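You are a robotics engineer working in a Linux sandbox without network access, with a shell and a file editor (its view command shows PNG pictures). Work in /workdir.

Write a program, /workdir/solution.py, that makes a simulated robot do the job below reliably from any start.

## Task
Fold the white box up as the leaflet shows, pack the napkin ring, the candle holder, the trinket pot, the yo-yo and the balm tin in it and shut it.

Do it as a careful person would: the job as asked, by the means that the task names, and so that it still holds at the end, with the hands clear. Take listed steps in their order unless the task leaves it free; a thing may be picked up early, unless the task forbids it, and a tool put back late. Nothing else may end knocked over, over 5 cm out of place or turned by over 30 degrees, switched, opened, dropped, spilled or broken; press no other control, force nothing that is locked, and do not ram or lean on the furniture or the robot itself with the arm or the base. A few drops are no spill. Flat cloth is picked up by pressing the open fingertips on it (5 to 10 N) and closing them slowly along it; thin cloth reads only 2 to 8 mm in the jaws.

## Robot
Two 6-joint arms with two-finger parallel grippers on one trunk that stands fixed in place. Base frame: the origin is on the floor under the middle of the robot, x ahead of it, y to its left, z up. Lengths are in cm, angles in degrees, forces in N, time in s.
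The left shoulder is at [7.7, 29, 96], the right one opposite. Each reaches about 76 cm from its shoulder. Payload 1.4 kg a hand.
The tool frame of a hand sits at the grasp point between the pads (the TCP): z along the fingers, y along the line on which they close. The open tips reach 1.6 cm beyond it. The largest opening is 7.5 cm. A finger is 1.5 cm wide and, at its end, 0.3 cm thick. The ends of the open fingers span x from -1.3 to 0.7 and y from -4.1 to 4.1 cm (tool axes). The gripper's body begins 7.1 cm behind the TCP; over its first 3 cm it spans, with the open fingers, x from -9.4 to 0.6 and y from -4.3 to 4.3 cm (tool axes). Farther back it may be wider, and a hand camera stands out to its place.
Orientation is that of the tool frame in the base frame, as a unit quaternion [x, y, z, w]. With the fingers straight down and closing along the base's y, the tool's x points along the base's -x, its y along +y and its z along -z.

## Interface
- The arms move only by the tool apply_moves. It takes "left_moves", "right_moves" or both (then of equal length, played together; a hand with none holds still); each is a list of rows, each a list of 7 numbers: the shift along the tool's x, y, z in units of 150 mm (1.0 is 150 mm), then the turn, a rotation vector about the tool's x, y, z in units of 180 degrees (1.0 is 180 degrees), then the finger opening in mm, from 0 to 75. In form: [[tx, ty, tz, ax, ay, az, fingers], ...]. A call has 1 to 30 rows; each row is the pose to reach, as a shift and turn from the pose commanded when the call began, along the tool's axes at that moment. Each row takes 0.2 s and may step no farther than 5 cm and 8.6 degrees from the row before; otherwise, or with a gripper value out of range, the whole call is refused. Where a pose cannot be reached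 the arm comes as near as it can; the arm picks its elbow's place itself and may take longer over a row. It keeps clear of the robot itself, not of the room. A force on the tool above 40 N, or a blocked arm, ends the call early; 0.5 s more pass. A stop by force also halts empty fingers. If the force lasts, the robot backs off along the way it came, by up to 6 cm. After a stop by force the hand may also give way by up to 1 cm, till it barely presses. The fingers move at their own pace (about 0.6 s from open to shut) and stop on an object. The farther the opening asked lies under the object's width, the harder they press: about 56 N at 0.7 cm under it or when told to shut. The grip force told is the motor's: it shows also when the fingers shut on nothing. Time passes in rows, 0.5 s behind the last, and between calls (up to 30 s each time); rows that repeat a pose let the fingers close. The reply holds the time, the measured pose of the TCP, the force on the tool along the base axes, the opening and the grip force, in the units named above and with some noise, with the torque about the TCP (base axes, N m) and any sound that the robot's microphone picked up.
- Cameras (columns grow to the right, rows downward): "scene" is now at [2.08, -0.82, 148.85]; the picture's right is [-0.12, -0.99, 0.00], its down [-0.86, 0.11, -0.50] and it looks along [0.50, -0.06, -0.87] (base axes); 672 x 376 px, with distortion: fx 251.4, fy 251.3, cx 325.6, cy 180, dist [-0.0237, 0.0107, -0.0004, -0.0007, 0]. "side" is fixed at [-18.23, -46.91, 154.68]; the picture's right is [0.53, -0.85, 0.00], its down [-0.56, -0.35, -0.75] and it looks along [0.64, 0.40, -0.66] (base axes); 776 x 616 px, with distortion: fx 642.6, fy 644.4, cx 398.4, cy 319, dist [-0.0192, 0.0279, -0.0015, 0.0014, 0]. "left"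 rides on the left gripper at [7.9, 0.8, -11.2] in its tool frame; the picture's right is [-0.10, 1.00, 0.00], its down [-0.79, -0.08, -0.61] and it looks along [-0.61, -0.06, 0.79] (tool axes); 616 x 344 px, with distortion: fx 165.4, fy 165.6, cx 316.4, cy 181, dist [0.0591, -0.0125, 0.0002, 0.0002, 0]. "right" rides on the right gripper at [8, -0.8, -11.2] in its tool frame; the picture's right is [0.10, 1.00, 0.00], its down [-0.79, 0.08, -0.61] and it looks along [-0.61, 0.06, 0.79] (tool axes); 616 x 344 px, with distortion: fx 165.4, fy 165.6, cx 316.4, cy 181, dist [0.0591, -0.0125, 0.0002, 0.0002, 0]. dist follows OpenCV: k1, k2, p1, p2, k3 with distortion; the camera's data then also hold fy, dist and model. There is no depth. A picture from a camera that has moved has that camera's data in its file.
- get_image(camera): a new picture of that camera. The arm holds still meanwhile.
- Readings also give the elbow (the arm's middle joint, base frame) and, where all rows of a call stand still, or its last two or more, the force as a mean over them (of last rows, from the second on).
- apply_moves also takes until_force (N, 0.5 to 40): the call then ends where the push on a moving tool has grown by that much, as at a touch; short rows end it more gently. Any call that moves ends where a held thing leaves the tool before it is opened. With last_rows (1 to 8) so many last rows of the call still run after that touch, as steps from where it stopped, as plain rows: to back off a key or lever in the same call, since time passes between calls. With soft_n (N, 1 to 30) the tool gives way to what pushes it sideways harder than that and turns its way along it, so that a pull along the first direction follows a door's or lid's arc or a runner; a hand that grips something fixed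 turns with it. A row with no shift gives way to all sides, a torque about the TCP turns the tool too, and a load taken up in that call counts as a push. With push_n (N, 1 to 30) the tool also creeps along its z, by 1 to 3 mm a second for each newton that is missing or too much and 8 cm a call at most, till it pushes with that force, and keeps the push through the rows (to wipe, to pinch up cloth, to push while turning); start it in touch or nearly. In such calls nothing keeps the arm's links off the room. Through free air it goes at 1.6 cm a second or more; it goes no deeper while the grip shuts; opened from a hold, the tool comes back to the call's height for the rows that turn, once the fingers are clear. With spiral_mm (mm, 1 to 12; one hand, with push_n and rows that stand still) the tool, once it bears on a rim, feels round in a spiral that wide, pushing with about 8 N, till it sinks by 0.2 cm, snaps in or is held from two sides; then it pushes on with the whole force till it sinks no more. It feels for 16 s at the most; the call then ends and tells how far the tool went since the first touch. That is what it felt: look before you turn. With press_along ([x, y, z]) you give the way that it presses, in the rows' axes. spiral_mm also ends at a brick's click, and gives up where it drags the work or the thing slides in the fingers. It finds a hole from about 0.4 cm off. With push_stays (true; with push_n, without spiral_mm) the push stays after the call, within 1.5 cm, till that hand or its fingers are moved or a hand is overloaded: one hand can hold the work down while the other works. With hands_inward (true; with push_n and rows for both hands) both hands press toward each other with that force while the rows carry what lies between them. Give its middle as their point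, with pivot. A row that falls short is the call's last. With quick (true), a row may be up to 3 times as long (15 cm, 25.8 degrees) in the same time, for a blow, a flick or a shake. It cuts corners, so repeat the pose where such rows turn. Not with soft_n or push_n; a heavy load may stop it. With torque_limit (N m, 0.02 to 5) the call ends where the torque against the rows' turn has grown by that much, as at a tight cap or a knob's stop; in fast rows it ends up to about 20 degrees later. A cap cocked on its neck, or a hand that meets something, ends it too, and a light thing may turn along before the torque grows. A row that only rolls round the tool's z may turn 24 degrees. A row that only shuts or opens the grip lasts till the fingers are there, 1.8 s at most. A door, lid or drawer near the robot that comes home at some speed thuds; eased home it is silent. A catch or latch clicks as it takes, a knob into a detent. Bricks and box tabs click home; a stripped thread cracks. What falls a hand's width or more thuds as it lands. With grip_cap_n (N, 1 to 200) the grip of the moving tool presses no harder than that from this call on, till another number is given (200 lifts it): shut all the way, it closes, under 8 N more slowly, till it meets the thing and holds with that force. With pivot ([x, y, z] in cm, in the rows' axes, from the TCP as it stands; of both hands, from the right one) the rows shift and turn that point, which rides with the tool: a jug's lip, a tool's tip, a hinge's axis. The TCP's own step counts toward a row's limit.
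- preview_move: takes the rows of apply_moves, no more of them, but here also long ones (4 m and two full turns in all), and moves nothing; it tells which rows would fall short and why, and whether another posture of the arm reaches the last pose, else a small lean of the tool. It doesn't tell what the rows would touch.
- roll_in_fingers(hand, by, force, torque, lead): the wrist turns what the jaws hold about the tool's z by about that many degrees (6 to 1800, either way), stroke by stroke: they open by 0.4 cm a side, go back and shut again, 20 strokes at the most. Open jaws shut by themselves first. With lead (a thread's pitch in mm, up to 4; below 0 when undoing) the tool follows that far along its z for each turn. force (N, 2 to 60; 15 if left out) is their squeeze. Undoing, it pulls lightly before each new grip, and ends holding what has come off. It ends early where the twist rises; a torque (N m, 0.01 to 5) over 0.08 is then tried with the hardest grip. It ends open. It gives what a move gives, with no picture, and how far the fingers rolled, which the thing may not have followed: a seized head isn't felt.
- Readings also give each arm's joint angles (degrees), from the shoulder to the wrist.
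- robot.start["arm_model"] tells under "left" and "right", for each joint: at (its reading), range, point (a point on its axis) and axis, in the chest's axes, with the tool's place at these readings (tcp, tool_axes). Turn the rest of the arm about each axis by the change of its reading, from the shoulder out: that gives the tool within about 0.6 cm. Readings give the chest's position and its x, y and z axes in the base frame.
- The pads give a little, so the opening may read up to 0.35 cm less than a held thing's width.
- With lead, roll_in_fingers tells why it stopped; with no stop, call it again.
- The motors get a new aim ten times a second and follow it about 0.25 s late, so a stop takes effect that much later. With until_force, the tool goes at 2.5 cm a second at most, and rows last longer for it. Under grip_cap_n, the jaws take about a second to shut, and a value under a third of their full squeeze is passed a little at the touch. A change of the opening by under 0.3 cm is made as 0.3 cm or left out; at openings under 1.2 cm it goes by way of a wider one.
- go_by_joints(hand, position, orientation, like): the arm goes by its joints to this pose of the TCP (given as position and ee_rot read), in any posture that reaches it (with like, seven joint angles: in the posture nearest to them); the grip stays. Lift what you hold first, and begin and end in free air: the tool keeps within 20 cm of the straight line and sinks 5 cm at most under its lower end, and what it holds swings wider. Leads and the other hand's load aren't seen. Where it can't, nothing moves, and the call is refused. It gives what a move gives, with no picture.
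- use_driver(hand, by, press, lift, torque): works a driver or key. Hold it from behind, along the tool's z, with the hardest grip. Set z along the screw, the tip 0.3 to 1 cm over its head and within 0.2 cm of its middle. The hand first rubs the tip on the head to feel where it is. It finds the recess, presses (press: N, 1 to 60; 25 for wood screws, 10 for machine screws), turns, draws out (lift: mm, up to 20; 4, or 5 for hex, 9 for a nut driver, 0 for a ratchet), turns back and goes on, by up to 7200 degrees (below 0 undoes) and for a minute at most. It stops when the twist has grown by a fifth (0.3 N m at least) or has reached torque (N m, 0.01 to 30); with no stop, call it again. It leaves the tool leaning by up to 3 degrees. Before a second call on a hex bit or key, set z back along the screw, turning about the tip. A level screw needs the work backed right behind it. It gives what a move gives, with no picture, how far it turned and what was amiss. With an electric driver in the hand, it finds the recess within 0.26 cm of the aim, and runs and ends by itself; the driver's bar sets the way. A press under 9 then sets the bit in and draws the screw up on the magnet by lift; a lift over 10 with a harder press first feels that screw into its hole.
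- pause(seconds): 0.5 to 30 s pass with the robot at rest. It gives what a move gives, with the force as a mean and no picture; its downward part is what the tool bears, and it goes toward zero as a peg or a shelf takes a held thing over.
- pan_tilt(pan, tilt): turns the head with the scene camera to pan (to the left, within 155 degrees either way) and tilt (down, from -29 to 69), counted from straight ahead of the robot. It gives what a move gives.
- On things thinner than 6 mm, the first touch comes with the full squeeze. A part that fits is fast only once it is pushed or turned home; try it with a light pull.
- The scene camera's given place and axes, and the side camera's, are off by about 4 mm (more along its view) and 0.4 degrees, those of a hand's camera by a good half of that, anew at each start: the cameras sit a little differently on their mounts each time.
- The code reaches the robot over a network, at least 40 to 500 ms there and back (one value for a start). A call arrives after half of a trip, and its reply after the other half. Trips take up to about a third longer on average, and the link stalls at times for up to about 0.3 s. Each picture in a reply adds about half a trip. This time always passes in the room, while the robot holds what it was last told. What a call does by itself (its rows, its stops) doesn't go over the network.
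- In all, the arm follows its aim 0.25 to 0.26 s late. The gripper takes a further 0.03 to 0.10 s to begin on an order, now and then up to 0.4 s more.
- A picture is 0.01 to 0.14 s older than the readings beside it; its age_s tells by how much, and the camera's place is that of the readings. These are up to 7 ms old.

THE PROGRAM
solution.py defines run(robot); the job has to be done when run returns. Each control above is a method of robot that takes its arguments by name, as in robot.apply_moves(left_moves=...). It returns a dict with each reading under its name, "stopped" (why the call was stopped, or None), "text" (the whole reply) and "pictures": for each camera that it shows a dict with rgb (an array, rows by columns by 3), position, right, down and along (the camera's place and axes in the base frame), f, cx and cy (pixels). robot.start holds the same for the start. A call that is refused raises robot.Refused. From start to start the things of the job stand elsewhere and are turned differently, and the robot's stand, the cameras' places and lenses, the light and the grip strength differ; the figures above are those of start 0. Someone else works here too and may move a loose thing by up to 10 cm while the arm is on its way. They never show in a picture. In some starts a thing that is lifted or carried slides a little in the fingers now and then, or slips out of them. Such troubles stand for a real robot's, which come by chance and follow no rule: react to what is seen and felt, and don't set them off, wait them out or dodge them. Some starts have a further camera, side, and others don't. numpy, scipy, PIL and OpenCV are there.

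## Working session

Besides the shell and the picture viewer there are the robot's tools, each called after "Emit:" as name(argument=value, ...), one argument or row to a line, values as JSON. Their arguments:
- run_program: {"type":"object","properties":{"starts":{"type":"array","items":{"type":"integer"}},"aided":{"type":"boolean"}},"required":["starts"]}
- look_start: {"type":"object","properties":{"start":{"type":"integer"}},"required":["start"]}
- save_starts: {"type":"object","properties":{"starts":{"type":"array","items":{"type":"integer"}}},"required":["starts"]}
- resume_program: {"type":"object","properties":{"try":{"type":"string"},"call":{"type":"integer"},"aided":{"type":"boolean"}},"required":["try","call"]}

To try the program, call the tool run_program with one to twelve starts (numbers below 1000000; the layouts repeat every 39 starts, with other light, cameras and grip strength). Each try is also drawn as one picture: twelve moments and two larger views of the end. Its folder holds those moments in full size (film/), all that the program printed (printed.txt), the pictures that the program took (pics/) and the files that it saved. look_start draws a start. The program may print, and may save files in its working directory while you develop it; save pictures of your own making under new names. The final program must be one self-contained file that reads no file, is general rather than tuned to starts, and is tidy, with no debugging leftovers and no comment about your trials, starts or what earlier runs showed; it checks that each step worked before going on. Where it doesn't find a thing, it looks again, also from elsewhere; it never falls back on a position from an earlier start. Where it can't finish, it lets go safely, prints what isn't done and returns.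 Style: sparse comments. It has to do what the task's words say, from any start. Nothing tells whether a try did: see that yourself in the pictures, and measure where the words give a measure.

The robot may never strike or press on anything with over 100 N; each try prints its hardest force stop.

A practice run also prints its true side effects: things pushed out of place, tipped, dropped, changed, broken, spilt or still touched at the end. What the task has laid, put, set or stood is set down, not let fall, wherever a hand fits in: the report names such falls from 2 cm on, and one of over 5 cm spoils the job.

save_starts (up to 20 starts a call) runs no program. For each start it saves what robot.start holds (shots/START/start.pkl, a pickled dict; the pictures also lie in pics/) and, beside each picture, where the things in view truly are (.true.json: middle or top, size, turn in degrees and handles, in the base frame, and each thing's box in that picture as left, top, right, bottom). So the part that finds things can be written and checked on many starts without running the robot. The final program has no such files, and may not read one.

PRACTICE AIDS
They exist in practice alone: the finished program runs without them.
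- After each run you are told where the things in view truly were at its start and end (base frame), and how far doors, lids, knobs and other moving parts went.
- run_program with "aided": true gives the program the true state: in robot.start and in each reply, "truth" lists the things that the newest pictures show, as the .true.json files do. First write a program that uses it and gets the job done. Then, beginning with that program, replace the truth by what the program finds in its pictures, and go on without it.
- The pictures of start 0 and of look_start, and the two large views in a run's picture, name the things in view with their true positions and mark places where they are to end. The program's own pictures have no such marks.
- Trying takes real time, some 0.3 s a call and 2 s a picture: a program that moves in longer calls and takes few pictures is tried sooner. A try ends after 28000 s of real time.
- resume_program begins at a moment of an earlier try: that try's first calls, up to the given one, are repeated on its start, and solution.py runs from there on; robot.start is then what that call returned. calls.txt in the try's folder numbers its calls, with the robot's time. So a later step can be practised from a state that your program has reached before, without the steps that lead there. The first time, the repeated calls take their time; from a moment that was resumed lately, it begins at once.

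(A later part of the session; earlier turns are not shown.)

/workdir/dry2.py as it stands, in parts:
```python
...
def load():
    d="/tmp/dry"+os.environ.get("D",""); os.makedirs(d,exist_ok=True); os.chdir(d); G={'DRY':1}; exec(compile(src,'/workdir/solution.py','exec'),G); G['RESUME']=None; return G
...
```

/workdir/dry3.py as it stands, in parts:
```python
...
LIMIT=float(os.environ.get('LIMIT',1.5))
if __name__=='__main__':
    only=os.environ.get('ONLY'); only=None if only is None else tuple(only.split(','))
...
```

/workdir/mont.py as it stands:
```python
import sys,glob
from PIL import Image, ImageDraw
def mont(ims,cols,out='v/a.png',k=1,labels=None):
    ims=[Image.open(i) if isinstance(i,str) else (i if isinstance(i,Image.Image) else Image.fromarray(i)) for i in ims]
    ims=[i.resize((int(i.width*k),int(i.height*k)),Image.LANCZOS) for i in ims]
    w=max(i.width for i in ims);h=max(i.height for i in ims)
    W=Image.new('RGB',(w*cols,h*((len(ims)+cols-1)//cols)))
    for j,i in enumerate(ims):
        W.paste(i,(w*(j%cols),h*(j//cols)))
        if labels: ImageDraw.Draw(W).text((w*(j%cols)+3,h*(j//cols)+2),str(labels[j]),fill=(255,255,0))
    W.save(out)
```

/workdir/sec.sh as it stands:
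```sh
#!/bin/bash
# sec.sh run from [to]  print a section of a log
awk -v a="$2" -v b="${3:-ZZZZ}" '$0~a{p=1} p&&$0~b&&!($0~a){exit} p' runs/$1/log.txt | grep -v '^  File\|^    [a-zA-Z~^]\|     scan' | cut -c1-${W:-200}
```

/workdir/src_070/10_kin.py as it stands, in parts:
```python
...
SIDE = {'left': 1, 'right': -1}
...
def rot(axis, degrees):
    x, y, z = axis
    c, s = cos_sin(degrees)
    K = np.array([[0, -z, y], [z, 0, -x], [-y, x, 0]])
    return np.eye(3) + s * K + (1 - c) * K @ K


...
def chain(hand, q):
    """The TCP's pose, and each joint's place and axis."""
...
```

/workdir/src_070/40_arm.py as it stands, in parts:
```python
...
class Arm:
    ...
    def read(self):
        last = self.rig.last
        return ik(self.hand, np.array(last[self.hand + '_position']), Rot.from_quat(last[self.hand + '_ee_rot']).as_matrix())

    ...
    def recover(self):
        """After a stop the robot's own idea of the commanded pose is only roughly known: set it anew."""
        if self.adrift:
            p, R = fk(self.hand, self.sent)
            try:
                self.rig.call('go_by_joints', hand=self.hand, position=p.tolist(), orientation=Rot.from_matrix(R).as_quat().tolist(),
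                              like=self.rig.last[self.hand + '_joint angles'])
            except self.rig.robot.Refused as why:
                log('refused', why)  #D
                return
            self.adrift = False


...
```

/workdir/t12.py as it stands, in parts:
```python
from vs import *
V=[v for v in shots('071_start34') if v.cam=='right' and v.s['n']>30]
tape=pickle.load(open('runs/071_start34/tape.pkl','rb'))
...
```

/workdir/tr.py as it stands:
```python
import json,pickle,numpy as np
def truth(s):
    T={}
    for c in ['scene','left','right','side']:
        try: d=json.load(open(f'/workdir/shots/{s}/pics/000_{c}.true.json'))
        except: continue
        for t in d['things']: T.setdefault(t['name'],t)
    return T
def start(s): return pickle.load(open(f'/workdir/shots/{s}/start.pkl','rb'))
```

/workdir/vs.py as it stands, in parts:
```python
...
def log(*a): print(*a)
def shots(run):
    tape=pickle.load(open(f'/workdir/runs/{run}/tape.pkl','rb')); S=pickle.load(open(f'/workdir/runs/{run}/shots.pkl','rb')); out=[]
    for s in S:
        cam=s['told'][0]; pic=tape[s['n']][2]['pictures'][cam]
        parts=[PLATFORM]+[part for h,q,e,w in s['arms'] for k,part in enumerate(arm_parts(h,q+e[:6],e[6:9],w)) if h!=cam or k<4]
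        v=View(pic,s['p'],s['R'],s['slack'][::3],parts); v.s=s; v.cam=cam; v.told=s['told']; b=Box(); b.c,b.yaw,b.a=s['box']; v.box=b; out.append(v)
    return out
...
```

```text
truly, at the start (base frame, cm): white box middle [45.5, 24.2, 74.1], turned -16.0 degrees; napkin ring middle [59.8, 0.5, 75.0], turned 16.0 degrees; white box inside top [45.5, 24.4, 74.3], turned -16.0 degrees; candle holder middle [48.1, -11.8, 75.0], turned -8.0 degrees; trinket pot middle [36.4, -3.1, 75.1], turned -11.0 degrees; yo-yo middle [47.8, 0.9, 75.1], turned -77.0 degrees; balm tin middle [58.9, -11.1, 74.9], turned -9.0 degrees; white box left front ear middle [32.8, 17.0, 74.1], turned to -0.0 degrees (shut 90.0, open 0.0); white box front wall middle [42.6, 14.2, 74.1], turned to -0.0 degrees (shut 90.0, open 0.0); white box wall top middle [41.8, 11.4, 74.1], turned to -0.0 degrees (shut 90.0, open 0.0); white box inner wall middle [41.0, 8.7, 74.1], turned to -0.0 degrees (shut 90.0, open 0.0); white box left side middle [35.6, 27.1, 74.1], turned to -0.0 degrees (shut 90.0, open 0.0); white box right front ear middle [52.4, 11.3, 74.1], turned to -0.0 degrees (shut 90.0, open 0.0); white box right side middle [55.3, 21.4, 74.1], turned to -0.0 degrees (shut 90.0, open 0.0); white box left back ear middle [38.5, 37.1, 74.1], turned to 0.0 degrees (shut 90.0, open 0.0); white box back wall middle [48.4, 34.3, 74.1], turned to -0.0 degrees (shut 90.0, open 0.0)
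truly, at the end (base frame, cm): white box middle [40.2, -2.1, 74.1], turned -3.0 degrees; napkin ring middle [36.3, -5.4, 75.3], turned 65.0 degrees; white box inside top [40.2, -1.9, 74.3], turned -3.0 degrees; candle holder middle [43.7, -5.3, 75.3], turned 51.0 degrees; trinket pot middle [39.8, -1.0, 75.4], turned 33.0 degrees; yo-yo middle [36.9, 3.0, 75.4], turned -32.0 degrees; balm tin middle [44.2, 2.8, 75.2], turned 62.0 degrees; white box wall top middle [39.8, -9.7, 79.3], turned to 83.7 degrees (shut 90.0, open 0.0); white box left front ear middle [35.1, -9.5, 76.7], turned to 89.6 degrees (shut 90.0, open 0.0); white box front wall middle [39.8, -10.0, 76.7], turned to 89.5 degrees (shut 90.0, open 0.0); white box inner wall middle [39.8, -9.3, 76.8], turned to 95.5 degrees (shut 90.0, open 0.0)
truly, parts that move: white box left front ear turns from 90 (shut) to 0 (open) degrees: -0 at the start, -74.4 to 163.4 on the way, 89.6 at the end; white box front wall turns from 90 (shut) to 0 (open) degrees: -0 at the start, -0.2 to 90.5 on the way, 89.5 at the end; white box wall top turns from 90 (shut) to 0 (open) degrees: -0 at the start, -1.2 to 89.3 on the way, 83.7 at the end; white box inner wall turns from 90 (shut) to 0 (open) degrees: -0 at the start, -0 to 128.2 on the way, 95.5 at the end; white box left side turns from 90 (shut) to 0 (open) degrees: -0 at the start, -0 to 160 on the way, 89.1 at the end; white box right front ear turns from 90 (shut) to 0 (open) degrees: -0 at the start, -71.2 to 166.1 on the way, 89.6 at the end; white box right side turns from 90 (shut) to 0 (open) degrees: -0 at the start, -0 to 159.1 on the way, 89 at the end; white box left back ear turns from 90 (shut) to 0 (open) degrees: 0 at the start, -74.3 to 165.5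 on the way, 89.5 at the end
The box is folded, packed and shut.

start 41: the program ran to its end; ended at 1081 s after 693 calls; force stops 0; side effects: none; picture: runs/072_start41/film.png
truly, at the start (base frame, cm): white box middle [36.1, 27.3, 74.1], turned 12.0 degrees; napkin ring middle [36.6, 0.2, 75.0], turned 28.0 degrees; white box inside top [36.1, 27.5, 74.3], turned 12.0 degrees; candle holder middle [57.5, -11.9, 75.0], turned 135.0 degrees; trinket pot middle [48.8, -3.0, 75.1], turned 40.0 degrees; yo-yo middle [60.6, -3.2, 75.1], turned -176.0 degrees; balm tin middle [35.6, -16.8, 74.9], turned -131.0 degrees; white box front wall middle [38.3, 17.1, 74.1], turned to -0.0 degrees (shut 90.0, open 0.0); white box wall top middle [38.9, 14.2, 74.1], turned to -0.0 degrees (shut 90.0, open 0.0); white box left front ear middle [28.4, 14.9, 74.1], turned to -0.0 degrees (shut 90.0, open 0.0); white box inner wall middle [39.5, 11.5, 74.1], turned to -0.0 degrees (shut 90.0, open 0.0); white box left side middle [26.2, 25.2, 74.1], turned to -0.0 degrees (shut 90.0, open 0.0); white box right front ear middle [48.3, 19.2, 74.1], turned to -0.0 degrees (shut 90.0, open 0.0); white box right side middle [46.1, 29.4, 74.1], turned to -0.0 degrees (shut 90.0, open 0.0); white box back wall middle [34.0, 37.6, 74.1], turned to -0.0 degrees (shut 90.0, open 0.0); white box left back ear middle [24.0, 35.4, 74.1], turned to 0.0 degrees (shut 90.0, open 0.0)
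truly, at the end (base frame, cm): white box middle [40.1, -1.4, 74.1], turned -1.0 degrees; napkin ring middle [36.2, -5.3, 75.3], turned 82.0 degrees; white box inside top [40.1, -1.2, 74.3], turned -1.0 degrees; candle holder middle [44.0, -4.8, 75.3], turned -161.0 degrees; trinket pot middle [39.6, -0.9, 75.4], turned 96.0 degrees; yo-yo middle [36.7, 3.4, 75.4], turned -120.0 degrees; balm tin middle [43.9, 3.0, 75.2], turned -69.0 degrees; white box wall top middle [39.9, -9.0, 79.3], turned to 84.9 degrees (shut 90.0, open 0.0); white box left front ear middle [35.1, -8.9, 76.7], turned to 89.6 degrees (shut 90.0, open 0.0); white box front wall middle [39.9, -9.3, 76.7], turned to 89.5 degrees (shut 90.0, open 0.0); white box inner wall middle [39.9, -8.6, 76.8], turned to 94.3 degrees (shut 90.0, open 0.0); white box lid flap middle [39.9, -8.3, 76.8], turned to 88.2 degrees (shut 90.0, open 0.0)
truly, parts that move: white box front wall turns from 90 (shut) to 0 (open) degrees: -0 at the start, -0.3 to 90.5 on the way, 89.5 at the end; white box wall top turns from 90 (shut) to 0 (open) degrees: -0 at the start, -0.6 to 90.2 on the way, 84.9 at the end; white box left front ear turns from 90 (shut) to 0 (open) degrees: -0 at the start, -68.5 to 163.5 on the way, 89.6 at the end; white box inner wall turns from 90 (shut) to 0 (open) degrees: -0 at the start, -0 to 126.3 on the way, 94.3 at the end; white box left side turns from 90 (shut) to 0 (open) degrees: -0 at the start, -0 to 158 on the way, 89.1 at the end; white box right front ear turns from 90 (shut) to 0 (open) degrees: -0 at the start, -73.7 to 168.2 on the way, 89.6 at the end; white box right side turns from 90 (shut) to 0 (open) degrees: -0 at the start, -0 to 159.9 on the way, 89.1 at the end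; white box back wall turns from 90 (shut) to 0 (open) degrees: -0 at the start, -0.2 to 90.5 on the way, 89.6 at the end
The box is folded, packed and shut.

start 42: the program ran to its end; ended at 1031 s after 636 calls; force stops 0; side effects: none; picture: runs/072_start42/film.png
truly, at the start (base frame, cm): white box middle [33.3, 14.7, 74.1], turned 20.0 degrees; napkin ring middle [28.3, -28.2, 75.0], turned 80.0 degrees; white box inside top [33.3, 14.9, 74.3], turned 20.0 degrees; candle holder middle [27.3, -11.1, 75.0], turned 178.0 degrees; trinket pot middle [34.4, -14.3, 75.1], turned 87.0 degrees; yo-yo middle [58.0, -23.0, 75.1], turned -145.0 degrees; balm tin middle [44.0, -14.6, 74.9], turned -65.0 degrees; white box left front ear middle [27.2, 1.4, 74.1], turned to -0.0 degrees (shut 90.0, open 0.0); white box left side middle [23.7, 11.3, 74.1], turned to 0.0 degrees (shut 90.0, open 0.0); white box front wall middle [36.8, 4.8, 74.1], turned to -0.0 degrees (shut 90.0, open 0.0); white box wall top middle [37.8, 2.1, 74.1], turned to -0.0 degrees (shut 90.0, open 0.0); white box inner wall middle [38.8, -0.6, 74.1], turned to -0.0 degrees (shut 90.0, open 0.0); white box left back ear middle [20.2, 21.1, 74.1], turned to 0.0 degrees (shut 90.0, open 0.0); white box right front ear middle [46.5, 8.2, 74.1], turned to -0.0 degrees (shut 90.0, open 0.0); white box back wall middle [29.8, 24.6, 74.1], turned to -0.0 degrees (shut 90.0, open 0.0); white box right side middle [43.0, 18.1, 74.1], turned to -0.0 degrees (shut 90.0, open 0.0)
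truly, at the end (base frame, cm): white box middle [39.2, -2.1, 74.1], turned -3.0 degrees; napkin ring middle [35.0, -5.8, 75.3], turned 97.0 degrees; white box inside top [39.2, -1.9, 74.3], turned -3.0 degrees; candle holder middle [42.6, -5.6, 75.3], turned -172.0 degrees; trinket pot middle [39.0, -0.8, 75.4], turned 145.0 degrees; yo-yo middle [35.9, 2.9, 75.4], turned -70.0 degrees; balm tin middle [43.0, 2.6, 75.2], turned -4.0 degrees; new sleeve middle [34.0, 80.0, 77.0], turned -90.0 degrees; white box wall top middle [38.8, -9.7, 79.3], turned to 86.3 degrees (shut 90.0, open 0.0); white box left front ear middle [34.1, -9.4, 76.7], turned to 89.6 degrees (shut 90.0, open 0.0); white box front wall middle [38.8, -10.0, 76.7], turned to 89.4 degrees (shut 90.0, open 0.0); white box inner wall middle [38.8, -9.3, 76.8], turned to 92.9 degrees (shut 90.0, open 0.0)
truly, parts that move: white box left front ear turns from 90 (shut) to 0 (open) degrees: -0 at the start, -72.1 to 166 on the way, 89.6 at the end; white box left side turns from 90 (shut) to 0 (open) degrees: 0 at the start, 0 to 159.3 on the way, 89.2 at the end; white box front wall turns from 90 (shut) to 0 (open) degrees: -0 at the start, -0.3 to 90.6 on the way, 89.4 at the end; white box wall top turns from 90 (shut) to 0 (open) degrees: -0 at the start, -0.9 to 91.2 on the way, 86.3 at the end; white box inner wall turns from 90 (shut) to 0 (open) degrees: -0 at the start, -0 to 128.8 on the way, 92.9 at the end; white box left back ear turns from 90 (shut) to 0 (open) degrees: 0 at the start, -72.1 to 163.7 on the way, 89.5 at the end; white box right front ear turns from 90 (shut) to 0 (open) degrees: -0 at the start, -67.7 to 166 on the way, 89.6 at the end; white box back wall turns from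 90 (shut) to 0 (open) degrees: -0 at the start, -0.2 to 90.5 on the way, 87.5 at the end
The box is folded, packed and shut.

start 45: the program ran to its end; ended at 1246 s after 641 calls; force stops 0; side effects: none; picture: runs/072_start45/film.png
truly, at the start (base frame, cm): white box middle [47.4, 9.2, 74.1], turned 6.0 degrees; napkin ring middle [52.7, -15.7, 75.0], turned -65.0 degrees; white box inside top [47.4, 9.4, 74.3], turned 6.0 degrees; candle holder middle [41.9, -25.7, 75.0], turned 164.0 degrees; trinket pot middle [35.4, -35.4, 75.1], turned 78.0 degrees; yo-yo middle [62.5, -33.1, 75.1], turned 154.0 degrees; balm tin middle [66.1, -22.9, 74.9], turned -88.0 degrees; white box left side middle [37.2, 8.2, 74.1], turned to -0.0 degrees (shut 90.0, open 0.0); white box left front ear middle [38.3, -2.3, 74.1], turned to -0.0 degrees (shut 90.0, open 0.0); white box left back ear middle [36.2, 18.5, 74.1], turned to 0.0 degrees (shut 90.0, open 0.0); white box front wall middle [48.5, -1.2, 74.1], turned to -0.0 degrees (shut 90.0, open 0.0); white box wall top middle [48.8, -4.1, 74.1], turned to -0.0 degrees (shut 90.0, open 0.0); white box back wall middle [46.3, 19.6, 74.1], turned to -0.0 degrees (shut 90.0, open 0.0); white box inner wall middle [49.1, -6.9, 74.1], turned to -0.0 degrees (shut 90.0, open 0.0); white box left lid wing middle [36.1, 28.9, 74.1], turned to 0.0 degrees (shut 90.0, open 0.0); white box right side middle [57.6, 10.3, 74.1], turned to -0.0 degrees (shut 90.0, open 0.0)
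truly, at the end (base frame, cm): white box middle [39.3, -2.1, 74.1], turned -1.0 degrees; napkin ring middle [35.5, -5.7, 75.3], turned 6.0 degrees; white box inside top [39.3, -2.0, 74.3], turned -1.0 degrees; candle holder middle [43.0, -5.5, 75.3], turned -115.0 degrees; trinket pot middle [38.9, -1.6, 75.4], turned -154.0 degrees; yo-yo middle [36.0, 2.9, 75.4], turned -117.0 degrees; balm tin middle [43.0, 2.8, 75.2], turned -12.0 degrees; new sleeve middle [44.0, 75.0, 77.0], turned -90.0 degrees; white box wall top middle [39.1, -9.7, 79.3], turned to 84.6 degrees (shut 90.0, open 0.0); white box left front ear middle [34.4, -9.6, 76.7], turned to 89.6 degrees (shut 90.0, open 0.0); white box front wall middle [39.1, -10.1, 76.7], turned to 89.5 degrees (shut 90.0, open 0.0); white box inner wall middle [39.1, -9.4, 76.8], turned to 94.6 degrees (shut 90.0, open 0.0); white box lid flap middle [39.1, -9.0, 76.5], turned to 87.6 degrees (shut 90.0, open 0.0)
truly, parts that move: white box left side turns from 90 (shut) to 0 (open) degrees: -0 at the start, -0 to 159.5 on the way, 89 at the end; white box left front ear turns from 90 (shut) to 0 (open) degrees: -0 at the start, -72.8 to 165.5 on the way, 89.6 at the end; white box left back ear turns from 90 (shut) to 0 (open) degrees: 0 at the start, -72.8 to 163 on the way, 89.6 at the end; white box front wall turns from 90 (shut) to 0 (open) degrees: -0 at the start, -0.2 to 90.5 on the way, 89.5 at the end; white box wall top turns from 90 (shut) to 0 (open) degrees: -0 at the start, -1 to 90 on the way, 84.6 at the end; white box back wall turns from 90 (shut) to 0 (open) degrees: -0 at the start, -0.2 to 90.5 on the way, 90 at the end; white box inner wall turns from 90 (shut) to 0 (open) degrees: -0 at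 the start, -0 to 131.3 on the way, 94.6 at the end; white box left lid wing turns from 90 (shut) to 0 (open) degrees: 0 at the start, 0 to 172 on the way, 95.9 at the end
The box is folded, packed and shut.

start 46: the program ran to its end; ended at 1133 s after 708 calls; force stops 0; side effects: none; picture: runs/072_start46/film.png
truly, at the start (base frame, cm): white box middle [41.5, 28.0, 74.1], turned 7.0 degrees; napkin ring middle [66.0, -5.6, 75.0], turned -172.0 degrees; white box inside top [41.4, 28.2, 74.3], turned 7.0 degrees; candle holder middle [55.2, -9.5, 75.0], turned -174.0 degrees; trinket pot middle [41.6, 1.4, 75.1], turned -16.0 degrees; yo-yo middle [35.3, -10.6, 75.1], turned 103.0 degrees; balm tin middle [43.6, -6.9, 74.9], turned -142.0 degrees; white box left side middle [31.3, 26.8, 74.1], turned to -0.0 degrees (shut 90.0, open 0.0); white box left front ear middle [32.6, 16.4, 74.1], turned to -0.0 degrees (shut 90.0, open 0.0); white box front wall middle [42.7, 17.6, 74.1], turned to -0.0 degrees (shut 90.0, open 0.0); white box left back ear middle [30.1, 37.1, 74.1], turned to 0.0 degrees (shut 90.0, open 0.0); white box wall top middle [43.1, 14.8, 74.1], turned to -0.0 degrees (shut 90.0, open 0.0); white box back wall middle [40.2, 38.4, 74.1], turned to -0.0 degrees (shut 90.0, open 0.0); white box inner wall middle [43.4, 11.9, 74.1], turned to -0.0 degrees (shut 90.0, open 0.0); white box right side middle [51.6, 29.3, 74.1], turned to -0.0 degrees (shut 90.0, open 0.0); white box right front ear middle [52.9, 18.9, 74.1], turned to -0.0 degrees (shut 90.0, open 0.0)
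truly, at the end (base frame, cm): white box middle [39.4, -1.4, 74.1], turned -2.0 degrees; napkin ring middle [35.6, -4.7, 75.3], turned -115.0 degrees; white box inside top [39.4, -1.3, 74.3], turned -2.0 degrees; candle holder middle [42.9, -4.5, 75.3], turned -132.0 degrees; trinket pot middle [39.1, 0.9, 75.4], turned 36.0 degrees; yo-yo middle [35.3, 3.7, 75.4], turned 165.0 degrees; balm tin middle [42.9, 3.5, 75.2], turned -87.0 degrees; white box wall top middle [39.1, -9.0, 79.3], turned to 84.0 degrees (shut 90.0, open 0.0); white box left front ear middle [34.4, -8.9, 76.7], turned to 89.6 degrees (shut 90.0, open 0.0); white box front wall middle [39.1, -9.4, 76.7], turned to 89.5 degrees (shut 90.0, open 0.0); white box inner wall middle [39.1, -8.7, 76.8], turned to 95.1 degrees (shut 90.0, open 0.0); white box lid flap middle [39.2, -8.2, 77.3], turned to 87.6 degrees (shut 90.0, open 0.0)
truly, parts that move: white box left side turns from 90 (shut) to 0 (open) degrees: -0 at the start, -0 to 160 on the way, 88.9 at the end; white box left front ear turns from 90 (shut) to 0 (open) degrees: -0 at the start, -75.1 to 163.4 on the way, 89.6 at the end; white box front wall turns from 90 (shut) to 0 (open) degrees: -0 at the start, -0.2 to 90.6 on the way, 89.5 at the end; white box left back ear turns from 90 (shut) to 0 (open) degrees: 0 at the start, -75 to 164.3 on the way, 89.5 at the end; white box wall top turns from 90 (shut) to 0 (open) degrees: -0 at the start, -1.1 to 89.7 on the way, 84 at the end; white box back wall turns from 90 (shut) to 0 (open) degrees: -0 at the start, -0.2 to 90.5 on the way, 87.5 at the end; white box inner wall turns from 90 (shut) to 0 (open) degrees: -0 at the start, -0 to 130.5 on the way, 95.1 at the end; white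 box right side turns from 90 (shut) to 0 (open) degrees: -0 at the start, -0 to 158.7 on the way, 89.2 at the end
The box is folded, packed and shut.

start 60: the program ran to its end; ended at 1142 s after 714 calls; force stops 0; side effects: none; picture: runs/072_start60/film.png
truly, at the start (base frame, cm): white box middle [36.3, 14.7, 74.1], turned 39.0 degrees; napkin ring middle [22.3, -16.3, 75.0], turned 156.0 degrees; white box inside top [36.2, 14.8, 74.3], turned 39.0 degrees; candle holder middle [21.5, -6.8, 75.0], turned -133.0 degrees; trinket pot middle [19.8, 3.0, 75.1], turned 133.0 degrees; yo-yo middle [50.1, -10.5, 75.1], turned -111.0 degrees; balm tin middle [34.2, -8.6, 74.9], turned -2.0 degrees; white box left side middle [28.4, 8.2, 74.1], turned to -0.0 degrees (shut 90.0, open 0.0); white box left back ear middle [21.8, 16.3, 74.1], turned to 0.0 degrees (shut 90.0, open 0.0); white box back wall middle [29.6, 22.8, 74.1], turned to -0.0 degrees (shut 90.0, open 0.0); white box left front ear middle [35.0, 0.1, 74.1], turned to -0.0 degrees (shut 90.0, open 0.0); white box front wall middle [42.9, 6.6, 74.1], turned to -0.0 degrees (shut 90.0, open 0.0); white box wall top middle [44.7, 4.3, 74.1], turned to -0.0 degrees (shut 90.0, open 0.0); white box right side middle [44.2, 21.1, 74.1], turned to -0.0 degrees (shut 90.0, open 0.0); white box inner wall middle [46.5, 2.1, 74.1], turned to -0.0 degrees (shut 90.0, open 0.0); white box right back ear middle [37.6, 29.2, 74.1], turned to 0.0 degrees (shut 90.0, open 0.0)
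truly, at the end (base frame, cm): white box middle [38.0, -1.9, 74.1], turned 0.0 degrees; napkin ring middle [34.2, -5.6, 75.3], turned 175.0 degrees; white box inside top [38.0, -1.7, 74.3], turned 0.0 degrees; candle holder middle [42.0, -5.5, 75.3], turned -74.0 degrees; trinket pot middle [37.3, -1.2, 75.4], turned 173.0 degrees; yo-yo middle [34.6, 2.8, 75.4], turned -50.0 degrees; balm tin middle [41.6, 2.7, 75.2], turned 70.0 degrees; white box wall top middle [38.0, -9.5, 79.3], turned to 86.4 degrees (shut 90.0, open 0.0); white box left front ear middle [33.2, -9.5, 76.7], turned to 89.6 degrees (shut 90.0, open 0.0); white box front wall middle [38.0, -9.8, 76.7], turned to 89.4 degrees (shut 90.0, open 0.0); white box inner wall middle [38.0, -9.1, 76.8], turned to 92.8 degrees (shut 90.0, open 0.0); white box lid flap middle [38.0, -8.7, 76.8], turned to 86.0 degrees (shut 90.0, open 0.0)
truly, parts that move: white box left side turns from 90 (shut) to 0 (open) degrees: -0 at the start, -0 to 161.5 on the way, 89.3 at the end; white box left back ear turns from 90 (shut) to 0 (open) degrees: 0 at the start, -78.8 to 163.9 on the way, 89.5 at the end; white box back wall turns from 90 (shut) to 0 (open) degrees: -0 at the start, -0.2 to 90.5 on the way, 87.6 at the end; white box left front ear turns from 90 (shut) to 0 (open) degrees: -0 at the start, -78.8 to 162.8 on the way, 89.6 at the end; white box front wall turns from 90 (shut) to 0 (open) degrees: -0 at the start, -0.4 to 90.5 on the way, 89.4 at the end; white box wall top turns from 90 (shut) to 0 (open) degrees: -0 at the start, -0.9 to 91.6 on the way, 86.4 at the end; white box right side turns from 90 (shut) to 0 (open) degrees: -0 at the start, -0 to 159.1 on the way, 89.5 at the end; white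 box inner wall turns from 90 (shut) to 0 (open) degrees: -0 at the start, -0 to 127.1 on the way, 92.8 at the end
The box is folded, packed and shut.

start 61: the program ran to its end; ended at 1032 s after 659 calls; force stops 0; side effects: none; picture: runs/072_start61/film.png
truly, at the start (base frame, cm): white box middle [43.5, 17.8, 74.1], turned 34.0 degrees; napkin ring middle [32.3, -8.5, 75.0], turned 74.0 degrees; white box inside top [43.4, 18.0, 74.3], turned 34.0 degrees; candle holder middle [28.0, -20.9, 75.0], turned -160.0 degrees; trinket pot middle [46.2, -21.7, 75.1], turned -135.0 degrees; yo-yo middle [31.8, -1.0, 75.1], turned 104.0 degrees; balm tin middle [47.4, -12.4, 74.9], turned -121.0 degrees; white box left side middle [35.1, 12.1, 74.1], turned to -0.0 degrees (shut 90.0, open 0.0); white box left back ear middle [29.3, 20.7, 74.1], turned to 0.0 degrees (shut 90.0, open 0.0); white box left front ear middle [41.0, 3.4, 74.1], turned to -0.0 degrees (shut 90.0, open 0.0); white box back wall middle [37.7, 26.5, 74.1], turned to -0.0 degrees (shut 90.0, open 0.0); white box left lid wing middle [24.3, 29.9, 74.1], turned to 0.0 degrees (shut 90.0, open 0.0); white box inner wall middle [52.6, 4.4, 74.1], turned to -0.0 degrees (shut 90.0, open 0.0); white box wall top middle [51.0, 6.8, 74.1], turned to -0.0 degrees (shut 90.0, open 0.0); white box front wall middle [49.4, 9.2, 74.1], turned to -0.0 degrees (shut 90.0, open 0.0); white box lid middle [32.1, 34.7, 74.1], turned to 0.0 degrees (shut 90.0, open 0.0)
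truly, at the end (base frame, cm): white box middle [40.3, -2.1, 74.1], turned -1.0 degrees; napkin ring middle [36.7, -5.7, 75.3], turned 99.0 degrees; white box inside top [40.3, -1.9, 74.3], turned -1.0 degrees; candle holder middle [44.1, -5.5, 75.3], turned -144.0 degrees; trinket pot middle [40.1, -0.7, 75.4], turned -58.0 degrees; yo-yo middle [36.7, 2.6, 75.4], turned 140.0 degrees; balm tin middle [43.8, 2.5, 75.2], turned -59.0 degrees; white box wall top middle [40.2, -9.7, 79.3], turned to 83.6 degrees (shut 90.0, open 0.0); white box left front ear middle [35.5, -9.6, 76.7], turned to 89.6 degrees (shut 90.0, open 0.0); white box front wall middle [40.2, -10.0, 76.7], turned to 89.5 degrees (shut 90.0, open 0.0); white box inner wall middle [40.2, -9.3, 76.8], turned to 95.5 degrees (shut 90.0, open 0.0); white box lid flap middle [40.2, -8.8, 77.2], turned to 87.8 degrees (shut 90.0, open 0.0)
truly, parts that move: white box left side turns from 90 (shut) to 0 (open) degrees: -0 at the start, -0 to 159.3 on the way, 89 at the end; white box left back ear turns from 90 (shut) to 0 (open) degrees: 0 at the start, -72.1 to 162.9 on the way, 89.5 at the end; white box left front ear turns from 90 (shut) to 0 (open) degrees: -0 at the start, -72.1 to 164.6 on the way, 89.6 at the end; white box back wall turns from 90 (shut) to 0 (open) degrees: -0 at the start, -0.2 to 90.5 on the way, 88 at the end; white box left lid wing turns from 90 (shut) to 0 (open) degrees: 0 at the start, 0 to 172 on the way, 93.3 at the end; white box inner wall turns from 90 (shut) to 0 (open) degrees: -0 at the start, -0 to 127.1 on the way, 95.5 at the end; white box wall top turns from 90 (shut) to 0 (open) degrees: -0 at the start, -0.2 to 89 on the way, 83.6 at the end; white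 box front wall turns from 90 (shut) to 0 (open) degrees: -0 at the start, -0.3 to 90.5 on the way, 89.5 at the end
The box is folded, packed and shut.

start 63: the program ran to its end; ended at 1204 s after 684 calls; force stops 0; side effects: none; picture: runs/072_start63/film.png
truly, at the start (base frame, cm): white box middle [48.0, 15.1, 74.1], turned 3.0 degrees; napkin ring middle [31.7, 1.1, 75.0], turned 100.0 degrees; white box inside top [48.0, 15.3, 74.3], turned 3.0 degrees; candle holder middle [35.8, -12.3, 75.0], turned -22.0 degrees; trinket pot middle [70.0, 12.7, 75.1], turned 82.0 degrees; yo-yo middle [69.1, -5.1, 75.1], turned -44.0 degrees; balm tin middle [47.0, -9.4, 74.9], turned -179.0 degrees; white box left side middle [37.8, 14.5, 74.1], turned to -0.0 degrees (shut 90.0, open 0.0); white box left back ear middle [37.2, 24.9, 74.1], turned to 0.0 degrees (shut 90.0, open 0.0); white box left front ear middle [38.4, 4.0, 74.1], turned to -0.0 degrees (shut 90.0, open 0.0); white box back wall middle [47.3, 25.6, 74.1], turned to -0.0 degrees (shut 90.0, open 0.0); white box left lid wing middle [37.6, 35.3, 74.1], turned to 0.0 degrees (shut 90.0, open 0.0); white box front wall middle [48.6, 4.7, 74.1], turned to -0.0 degrees (shut 90.0, open 0.0); white box wall top middle [48.8, 1.8, 74.1], turned to -0.0 degrees (shut 90.0, open 0.0); white box lid middle [46.8, 35.5, 74.1], turned to 0.0 degrees (shut 90.0, open 0.0); white box right side middle [58.2, 15.7, 74.1], turned to -0.0 degrees (shut 90.0, open 0.0)
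truly, at the end (base frame, cm): white box middle [39.0, -1.9, 74.1], turned -1.0 degrees; napkin ring middle [35.2, -5.9, 75.3], turned 179.0 degrees; white box inside top [39.0, -1.8, 74.3], turned -1.0 degrees; candle holder middle [42.6, -5.6, 75.3], turned 19.0 degrees; trinket pot middle [38.7, -0.9, 75.4], turned 125.0 degrees; yo-yo middle [35.5, 3.0, 75.4], turned 19.0 degrees; balm tin middle [42.6, 3.1, 75.2], turned -118.0 degrees; white box wall top middle [38.9, -9.5, 79.3], turned to 82.3 degrees (shut 90.0, open 0.0); white box left front ear middle [34.2, -9.5, 76.7], turned to 89.6 degrees (shut 90.0, open 0.0); white box front wall middle [38.9, -9.9, 76.7], turned to 89.5 degrees (shut 90.0, open 0.0); white box inner wall middle [38.9, -9.1, 76.8], turned to 96.9 degrees (shut 90.0, open 0.0); white box lid flap middle [38.9, -8.7, 76.9], turned to 86.5 degrees (shut 90.0, open 0.0)
truly, parts that move: white box left side turns from 90 (shut) to 0 (open) degrees: -0 at the start, -0 to 155.7 on the way, 88.9 at the end; white box left back ear turns from 90 (shut) to 0 (open) degrees: 0 at the start, -60.7 to 164.6 on the way, 89.5 at the end; white box left front ear turns from 90 (shut) to 0 (open) degrees: -0 at the start, -60.7 to 163.3 on the way, 89.6 at the end; white box back wall turns from 90 (shut) to 0 (open) degrees: -0 at the start, -0.2 to 90.5 on the way, 88.3 at the end; white box left lid wing turns from 90 (shut) to 0 (open) degrees: 0 at the start, 0 to 172 on the way, 91.1 at the end; white box front wall turns from 90 (shut) to 0 (open) degrees: -0 at the start, -0.2 to 90.5 on the way, 89.5 at the end; white box wall top turns from 90 (shut) to 0 (open) degrees: -0 at the start, -1 to 87.7 on the way, 82.3 at the end; white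 box lid turns from 90 (shut) to 0 (open) degrees: 0 at the start, -0.4 to 93.3 on the way, 93.3 at the end
The box is folded, packed and shut.

start 51: the program ran to its end; ended at 1306 s after 692 calls; force stops 0; side effects: none; picture: runs/072_start51/film.png
truly, at the start (base frame, cm): white box middle [33.8, 33.7, 74.1], turned 33.0 degrees; napkin ring middle [46.0, -10.2, 75.0], turned -109.0 degrees; white box inside top [33.7, 33.8, 74.3], turned 33.0 degrees; candle holder middle [45.9, 1.9, 75.0], turned 81.0 degrees; trinket pot middle [22.9, 7.9, 75.1], turned 68.0 degrees; yo-yo middle [36.3, -10.1, 75.1], turned -22.0 degrees; balm tin middle [56.2, -1.2, 74.9], turned 165.0 degrees; white box left front ear middle [30.9, 19.3, 74.1], turned to -0.0 degrees (shut 90.0, open 0.0); white box left side middle [25.2, 28.1, 74.1], turned to 0.0 degrees (shut 90.0, open 0.0); white box front wall middle [39.4, 24.9, 74.1], turned to -0.0 degrees (shut 90.0, open 0.0); white box wall top middle [41.0, 22.4, 74.1], turned to -0.0 degrees (shut 90.0, open 0.0); white box inner wall middle [42.6, 20.0, 74.1], turned to -0.0 degrees (shut 90.0, open 0.0); white box left back ear middle [19.5, 36.9, 74.1], turned to 0.0 degrees (shut 90.0, open 0.0); white box right front ear middle [48.0, 30.4, 74.1], turned to -0.0 degrees (shut 90.0, open 0.0); white box back wall middle [28.1, 42.5, 74.1], turned to -0.0 degrees (shut 90.0, open 0.0); white box right side middle [42.3, 39.2, 74.1], turned to -0.0 degrees (shut 90.0, open 0.0)
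truly, at the end (base frame, cm): white box middle [38.7, -2.2, 74.1], turned -1.0 degrees; napkin ring middle [34.9, -5.6, 75.3], turned -53.0 degrees; white box inside top [38.7, -2.1, 74.3], turned -1.0 degrees; candle holder middle [42.4, -5.5, 75.3], turned 130.0 degrees; trinket pot middle [39.0, -0.9, 75.4], turned 19.0 degrees; yo-yo middle [35.5, 2.3, 75.4], turned 33.0 degrees; balm tin middle [42.3, 2.7, 75.2], turned -136.0 degrees; white box wall top middle [38.6, -9.9, 79.3], turned to 84.7 degrees (shut 90.0, open 0.0); white box left front ear middle [33.8, -9.8, 76.7], turned to 89.6 degrees (shut 90.0, open 0.0); white box front wall middle [38.6, -10.2, 76.7], turned to 89.5 degrees (shut 90.0, open 0.0)
truly, parts that move: white box left front ear turns from 90 (shut) to 0 (open) degrees: -0 at the start, -67.8 to 165.1 on the way, 89.6 at the end; white box left side turns from 90 (shut) to 0 (open) degrees: 0 at the start, 0 to 158.1 on the way, 89 at the end; white box front wall turns from 90 (shut) to 0 (open) degrees: -0 at the start, -0.3 to 90.5 on the way, 89.5 at the end; white box wall top turns from 90 (shut) to 0 (open) degrees: -0 at the start, -0.3 to 89.7 on the way, 84.7 at the end; white box inner wall turns from 90 (shut) to 0 (open) degrees: -0 at the start, -0 to 128.5 on the way, 94.5 at the end; white box left back ear turns from 90 (shut) to 0 (open) degrees: 0 at the start, -67.7 to 165.2 on the way, 89.6 at the end; white box right front ear turns from 90 (shut) to 0 (open) degrees: -0 at the start, -60.4 to 164.6 on the way, 89.6 at the end; white box back wall turns from 90 (shut) to 0 (open) degrees: -0 at the start, -0.2 to 90.5 on the way, 87.5 at the end
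The box is folded, packed and shut.
```

```bash
cd /workdir
for s in 47 83 41 42 45 46 60 61 63 51; do echo "--- $s $(grep -E 'FAILED|Error' runs/072_start$s/log.txt | cut -c1-70 | tr '\n' ' ') $(grep '   lid ' runs/072_start$s/log.txt | tail -1)"; done; W=190 ./sec.sh 072_start73 '== sweep side L' | cut -c1-190 | grep -v '^ *[0-9]* est' | head -70
```

```text
--- 47   FAILED Moved('the candle holder has slipped out')     lid 207.9 88 (87.6) 92 (93.0) 87 (86.7)
--- 83     lid 222.20000000000002 89 (88.5) 92 (92.7) 87 (87.3)
--- 41     lid 253.00000000000003 90 (89.6) 92 (92.0) 87 (88.2)
--- 42     lid 210.10000000000002 88 (87.5) 92 (92.8) 87 (86.9)
--- 45   FAILED Moved('the balm tin is not in the fingers')     lid 238.70000000000002 91 (90.0) 92 (92.6) 87 (87.6)
--- 46   FAILED Moved('the napkin ring has slipped out')     lid 247.50000000000003 89 (87.5) 92 (92.1) 87 (87.6)
--- 60   FAILED Blocked('right hand out of reach, approached as far as the ar     lid 203.50000000000003 88 (87.6) 92 (93.7) 87 (86.0)
--- 61     lid 236.50000000000003 89 (88.0) 92 (91.9) 87 (87.8)
--- 63   FAILED Moved('the napkin ring is not in the fingers')     lid 223.3 88 (88.3) 92 (93.3) 87 (86.5)
--- 51     lid 215.60000000000002 88 (87.5) 92 (92.6) 87 (87.0)
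== sweep side L #236 t=434 real=624
  poor look ('left',) 0.95 20 [0.37 0.43 1.17]
   #239 look s l 0.99/78 moved 0.10 [39.05 20.49] 1.6 err [0.55 1.29] 1.6 | side L 25 (25.0)
  poor look ('left',) 0.99 67 [0.01 0.46 0.07]
   #258 look s l 0.99/154 moved 1.04 [39.57 21.1 ] 0.7 err [0.57 1.3 ] 1.7 | side L 85 (85.5) | front ear L -30 (-30.8) | back ear L -31 (-30.8)
== steady right -3 -2 #259 t=470 real=704
   #263 look r 0.95/148 moved 0.26 [39.64 21.25] 0.3 err [0.64 1.45] 1.3
     holds | r [-3.28 -2.22 -0.05] e[-0.28 -0.22 -0.78] F[-5.9, -12.5, 29.3] w0.0 44.6 
== sweep side R #266 t=480 real=726
  poor look ('left',) 0.98 44 [0.03 0.13 0.54]
   #269 look s l 0.94/175 moved 0.13 [39.72 21.2 ] 0.4 err [0.62 1.2 ] 1.4 | side R 13 (15.6)
  !! left hand out of reach, approached as far as the arm can row 2 (row 2: the arm would meet the other arm; short by 0.3 cm and 0.0 degrees)
  FAILED Blocked('left hand out of reach, approached as far as the arm can')
  poor look ('scene',) 0.36 88 [0.01 0.01 0.1 ]
  find 0.93 [36.04 21.52 74.  ] 0.5
   #293 look s 0.95/275 moved 0.06 [36.04 21.46] 0.5 err [0.54 1.16] 1.5 | side R 75 (77.3)
== drag 39.0 21.0 #293 t=523 real=848
   #295 look l 0.95/254 moved 0.14 [36.11 21.42] 0.7 err [0.61 1.12] 1.7
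     stroke [ 2.89 -0.42] | l [2.04 5.19 0.01] e[-0.88  0.13 -0.29] F[-5.6, 1.6, 10.8] w0.0 44.5 
     stroke [ 2.89 -0.42] | l [2.69 5.08 0.04] e[-1.11  0.15 -0.26] F[-7.8, 1.9, 10.1] w0.0 44.2 
   #303 look s l 0.97/386 moved 0.13 [38.53 21.05] 0.9 err [0.53 1.25] 1.9
     after | l [ 0.13  5.56 -0.04] e[-0.17  0.08 -0.34] F[-1.5, 1.1, 18.2] w0.0 44.5 
== steady right -3 -2 #308 t=547 real=897
   #310 look r 0.92/141 moved 0.27 [38.32 21.17] 1.0 err [0.32 1.37] 2.0
     holds | r [-3.21 -2.37 -0.04] e[-0.21 -0.37 -0.77] F[-6.5, -11.0, 30.4] w0.0 44.9 
== sweep side R #313 t=558 real=917
  poor look ('left',) 0.97 33 [0.02 0.08 0.25]
   #316 look s l 0.96/185 moved 0.43 [38.67 21.31] 0.8 err [0.57 1.31] 1.8 | side R 76 (76.8)
  !! left hand out of reach, approached as far as the arm can row 2 (row 2: the arm would meet the other arm; short by 0.4 cm and 0.0 degrees)
  FAILED Blocked('left hand out of reach, approached as far as the arm can')
  poor look ('scene',) 0.37 90 [0.01 0.01 0.13]
  find 0.95 [35.31 21.23 74.  ] 1.2
   #335 look s 0.93/269 moved 0.02 [35.3  21.22] 1.2 err [0.5  1.12] 2.2 | side R 78 (80.6)
== drag 39.0 21.0 #335 t=593 real=994
   #337 look l 0.94/251 moved 0.11 [35.36 21.18] 1.3 err [0.56 1.08] 2.3
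     stroke [ 3.64 -0.18] | l [2.9  5.33 0.03] e[-0.9   0.18 -0.27] F[-5.5, 0.6, 11.2] w0.0 44.6 
     stroke [ 3.64 -0.18] | l [3.52 5.12 0.03] e[-1.18  0.14 -0.27] F[-7.8, 1.1, 10.8] w0.0 44.7 
   #345 look s l 0.95/384 moved 0.17 [38.44 20.88] 1.6 err [0.54 1.28] 1.6
     after | l [ 0.3   5.49 -0.03] e[-0.18  0.   -0.33] F[2.8, -0.4, 17.0] w0.0 44.4 
== steady right -3 -2 #350 t=617 real=1031
   #352 look r 0.93/143 moved 0.30 [38.28 21.05] 1.9 err [0.38 1.45] 1.9
     holds | r [-3.15 -2.3  -0.04] e[-0.15 -0.3  -0.77] F[-5.9, -11.2, 28.4] w0.0 44.8 
== sweep side R #355 t=628 real=1045
  poor look ('left',) 0.97 31 [0.07 0.44 0.81]
   #358 look s l 0.92/151 moved 0.37 [38.58 21.06] 1.6 err [0.58 1.26] 1.6 | side R 79 (80.0)
  !! left hand out of reach, approached as far as the arm can row 2 (row 2: the arm would meet the other arm; short by 0.4 cm and 0.0 degrees)
  FAILED Blocked('left hand out of reach, approached as far as the arm can')
  !! right hand out of reach, approached as far as the arm can row 1 (row 1: the arm would meet the other arm; short by 1.1 cm and 1.0 degrees)
   #378 look s 0.94/272 moved 1.71 [37.87 19.57] 1.4 err [0.57 1.27] 2.4 | side R 79 (80.8)
== steady right -3 -2 #379 t=669 real=1112
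   #381 look r 0.96/145 moved 0.12 [37.77 19.6 ] 1.5 err [0.47 1.3 ] 2.5
     holds | r [-3.14 -2.44  0.24] e[-0.14 -0.44 -0.49] F[-4.6, -8.6, 27.8] w0.0 44.1 
== sweep side R #384 t=680 real=1125
  poor look ('left',) 0.97 31 [0.07 0.44 0.85]
   #387 look s l 0.93/156 moved 0.24 [38.   19.64] 1.4 err [0.6  1.24] 2.4 | side R 80 (80.8)
  !! left hand out of reach, approached as far as the arm can row 4 (row 4: the arm would meet the other arm; short by 0.3 cm and 0.0 degrees)
  FAILED Blocked('left hand out of reach, approached as far as the arm can')
  poor look ('scene',) 0.54 130 [0.01 0.01 0.04]
  find 0.94 [34.98 19.5  74.  ] 1.2
   #405 look s 0.93/271 moved 0.02 [34.97 19.49] 1.2 err [0.57 1.19] 2.2 | side R 79 (81.1)
== drag 39.0 21.0 #405 t=713 real=1207
   #407 look l 0.94/248 moved 0.12 [35.04 19.46] 1.4 err [0.64 1.16] 2.4
     stroke [3.96 1.54] | l [3.23 7.03 0.05] e[-0.92  0.07 -0.25] F[-5.0, -1.8, 8.5] w0.0 44.4 
     stroke [3.96 1.54] | l [3.78 7.16 0.03] e[-1.28  0.26 -0.27] F[-8.0, -1.4, 12.0] w0.0 44.3 
   #415 look s l 0.96/388 moved 0.28 [38.31 20.96] 2.1 err [0.51 1.36] 2.1
     after | l [ 0.38  5.65 -0.03] e[-0.17 -0.07 -0.33] F[2.0, -1.2, 18.5] w0.0 44.4 
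     stroke [0.69 0.04] | l [0.5  5.67 0.04] e[-0.87  0.01 -0.26] F[-6.8, -0.2, 9.3] w0.0 44.9 
     stroke [0.69 0.04] | l [0.68 5.7  0.02] e[-1.56  0.05 -0.28] F[-7.7, 0.0, 11.0] w0.0 44.4 
     stroke [0.69 0.04] | l [1.05 5.74 0.06] e[-1.88  0.13 -0.24] F[-9.1, -0.4, 10.8] w0.0 44.4 
   #422 look s l 0.94/378 moved 0.11 [38.86 20.97] 2.1 err [0.56 1.27] 2.1
```

```bash
cd /workdir && cat > t13.py <<'EOF'
# least gap between the arms in the robot's own sphere model (read frame), per step
from vs import *
import re
SELF=[(0,.8,.3,5),(1,8.2,7.1,2.9),(2,1.5,.5,3),(3,-3.5,-5.8,6.7),(3,8.8,-12,1),(0,-23.8,1.6,9.3),(0,-5.5,-.7,4),(1,5.8,6.7,3.1),(2,-4.5,-2.4,3.6)]
SR=np.array([v[3] for v in SELF]); SK=np.array([v[0]==3 for v in SELF])
def spheres(h,q):
    p,R,J,_=chain(h,q); sg=SIDE[h]; A=rot(Z,-sg*q[0])@rot(Y,q[1]+q[2]-90); W=A@rot(Y,q[3]); V=W@rot(Z,sg*(q[4]-90))
    F=[(A,J[3]),(W,J[3]),(V,J[4]),(R,p)]; return np.array([F[k][1]+F[k][0]@[x,0,z] for k,x,z,r in SELF])
def gap(ql,qr):
    D=np.linalg.norm(spheres('left',ql)[:,None]-spheres('right',qr),axis=2)-SR[:,None]-SR; D[SK[:,None]&SK]=99
    return D.min(),np.unravel_index(D.argmin(),D.shape)
if __name__=='__main__':
  out={}; errs={}
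  for d in sorted(glob.glob('runs/07[012]_start*')):
    tape=pickle.load(open(d+'/tape.pkl','rb')); marks=[(int(m.group(2)),m.group(1)) for m in re.finditer(r'^== (.*) #(\d+) t=',open(d+'/log.txt').read(),re.M)]
    S=pickle.load(open(d+'/shots.pkl','rb')); errs[d[5:]]=[a[2][:9] for a in S[-1]['arms']]
    for n,(name,kw,r) in enumerate(tape):
        if 'left_joint angles' not in r or not n: continue
        tag=([t for k,t in marks if k<n] or ['-'])[-1]; tag=re.sub(r' -?[\d.\[].*','',tag)
        if tag.startswith(('pick','shift','pack')): tag='items'
        q=[np.delete(r[h+'_joint angles'],2) for h in ('left','right')]
        g,ij=gap(*q); o=out.setdefault(tag,{})
        if g<o.get(d,(99,))[0]: o[d]=(round(g,1),(int(ij[0]),int(ij[1])),n)
  for tag,o in out.items():
    v=sorted((x[0],d[5:].replace('_start','/'),x[1]) for d,x in o.items())
    if v[0][0]<4: print(f'{tag:16}',*[f'{a}{c}@{b}' for a,b,c in v[:4]],'median',v[len(v)//2][0])
  for k in ('071_start34','072_start73','070_start22','072_start61','072_start60'): print(k,*errs[k])
EOF
python3 t13.py; grep -B4 -A2 'out of reach' runs/072_start60/log.txt | cut -c1-200 | head -12
```

```text
steady right     1.0(1, 3)@072/60 2.2(1, 3)@070/22 2.3(1, 3)@072/61 4.3(1, 3)@072/51 median 5.4
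sweep side L     3.2(3, 2)@072/54 3.4(3, 2)@070/20 3.6(3, 2)@070/23 3.9(3, 2)@070/22 median 4.8
sweep side R     -1.7(3, 1)@072/73 2.3(3, 1)@071/33 2.6(3, 1)@071/25 2.9(3, 1)@070/0 median 4.6
ear back ear R   3.7(3, 1)@070/16 3.7(3, 1)@071/35 4.0(3, 1)@070/11 4.0(3, 1)@070/23 median 4.7
ear front ear R  3.1(2, 3)@071/38 3.1(2, 3)@072/54 3.8(2, 3)@070/20 4.1(1, 3)@070/22 median 5.3
ease side R      2.5(7, 3)@071/38 3.2(1, 3)@070/22 3.5(7, 3)@072/41 3.6(0, 3)@071/29 median 4.6
seat             3.2(3, 1)@071/33 3.5(3, 1)@071/25 4.1(3, 1)@070/0 4.1(0, 1)@070/22 median 5.1
sweep wing L     2.7(3, 2)@072/54 3.4(3, 2)@070/20 4.2(3, 2)@071/38 4.3(3, 2)@070/23 median 4.7
sweep wing R     2.4(3, 1)@070/11 2.7(3, 1)@071/25 2.8(3, 1)@071/33 3.2(3, 1)@070/16 median 4.6
071_start34 [-3.36  0.09  0.44 -0.08 -3.13 -2.3   0.36  0.07 -0.06] [ 2.21 -0.67 -0.6  -7.09  1.2  -0.21 -1.26 -0.14  0.09]
072_start73 [-3.   -0.36  0.85 -0.21 -3.2  -2.46  0.34  0.39 -0.1 ] [ 1.96 -0.46 -0.88 -7.12  1.17  0.16 -1.48 -0.37  0.21]
070_start22 [-1.14 -0.36  1.33  2.72 -1.26  1.34  0.22  0.07 -0.18] [-0.11  0.97  0.02  3.43 -0.35 -2.45 -0.06 -0.1   0.14]
072_start61 [-0.73 -0.22  1.3   2.55 -1.25  1.25  0.28 -0.06 -0.06] [-0.34  0.98 -0.    3.46 -0.38 -2.2  -0.03  0.03  0.15]
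072_start60 [ 0.87 -0.63  0.99 -4.17  1.42  1.41 -0.3   0.02  0.03] [-0.41  0.44 -0.05 -0.38  1.25 -0.55  0.14 -0.04  0.28]
     stroke [-0.03 -3.07] | l [-2.46  3.28  0.09] e[-0.21  0.48 -0.21] F[-1.6, 6.1, 12.3] w0.0 40.8 
   #94 look s l 0.97/246 moved 0.33 [36.6  11.95] 38.6 err [ 0.7  -0.35] -0.4
     after | l [-0.51  5.01  0.09] e[ 0.13  0.11 -0.21] F[2.7, -1.7, 14.2] w0.0 41.0 
== steady right 6.5 -12.2 #96 t=158 real=236
  !! right hand out of reach, approached as far as the arm can row 19 (row 19: the arm would meet the other arm; short by 2.3 cm and 4.0 degrees)
  FAILED Blocked('right hand out of reach, approached as far as the arm can')
   #107 look s 1.00/236 moved 0.08 [36.67 11.97] 38.6 err [ 0.77 -0.33] -0.4
   #108 scene balm tin [ 35.48 -11.24  74.  ] 0.83 err [ 0.98 -0.44] in box [-15.63 -17.07   0.8 ] tilt 0
```

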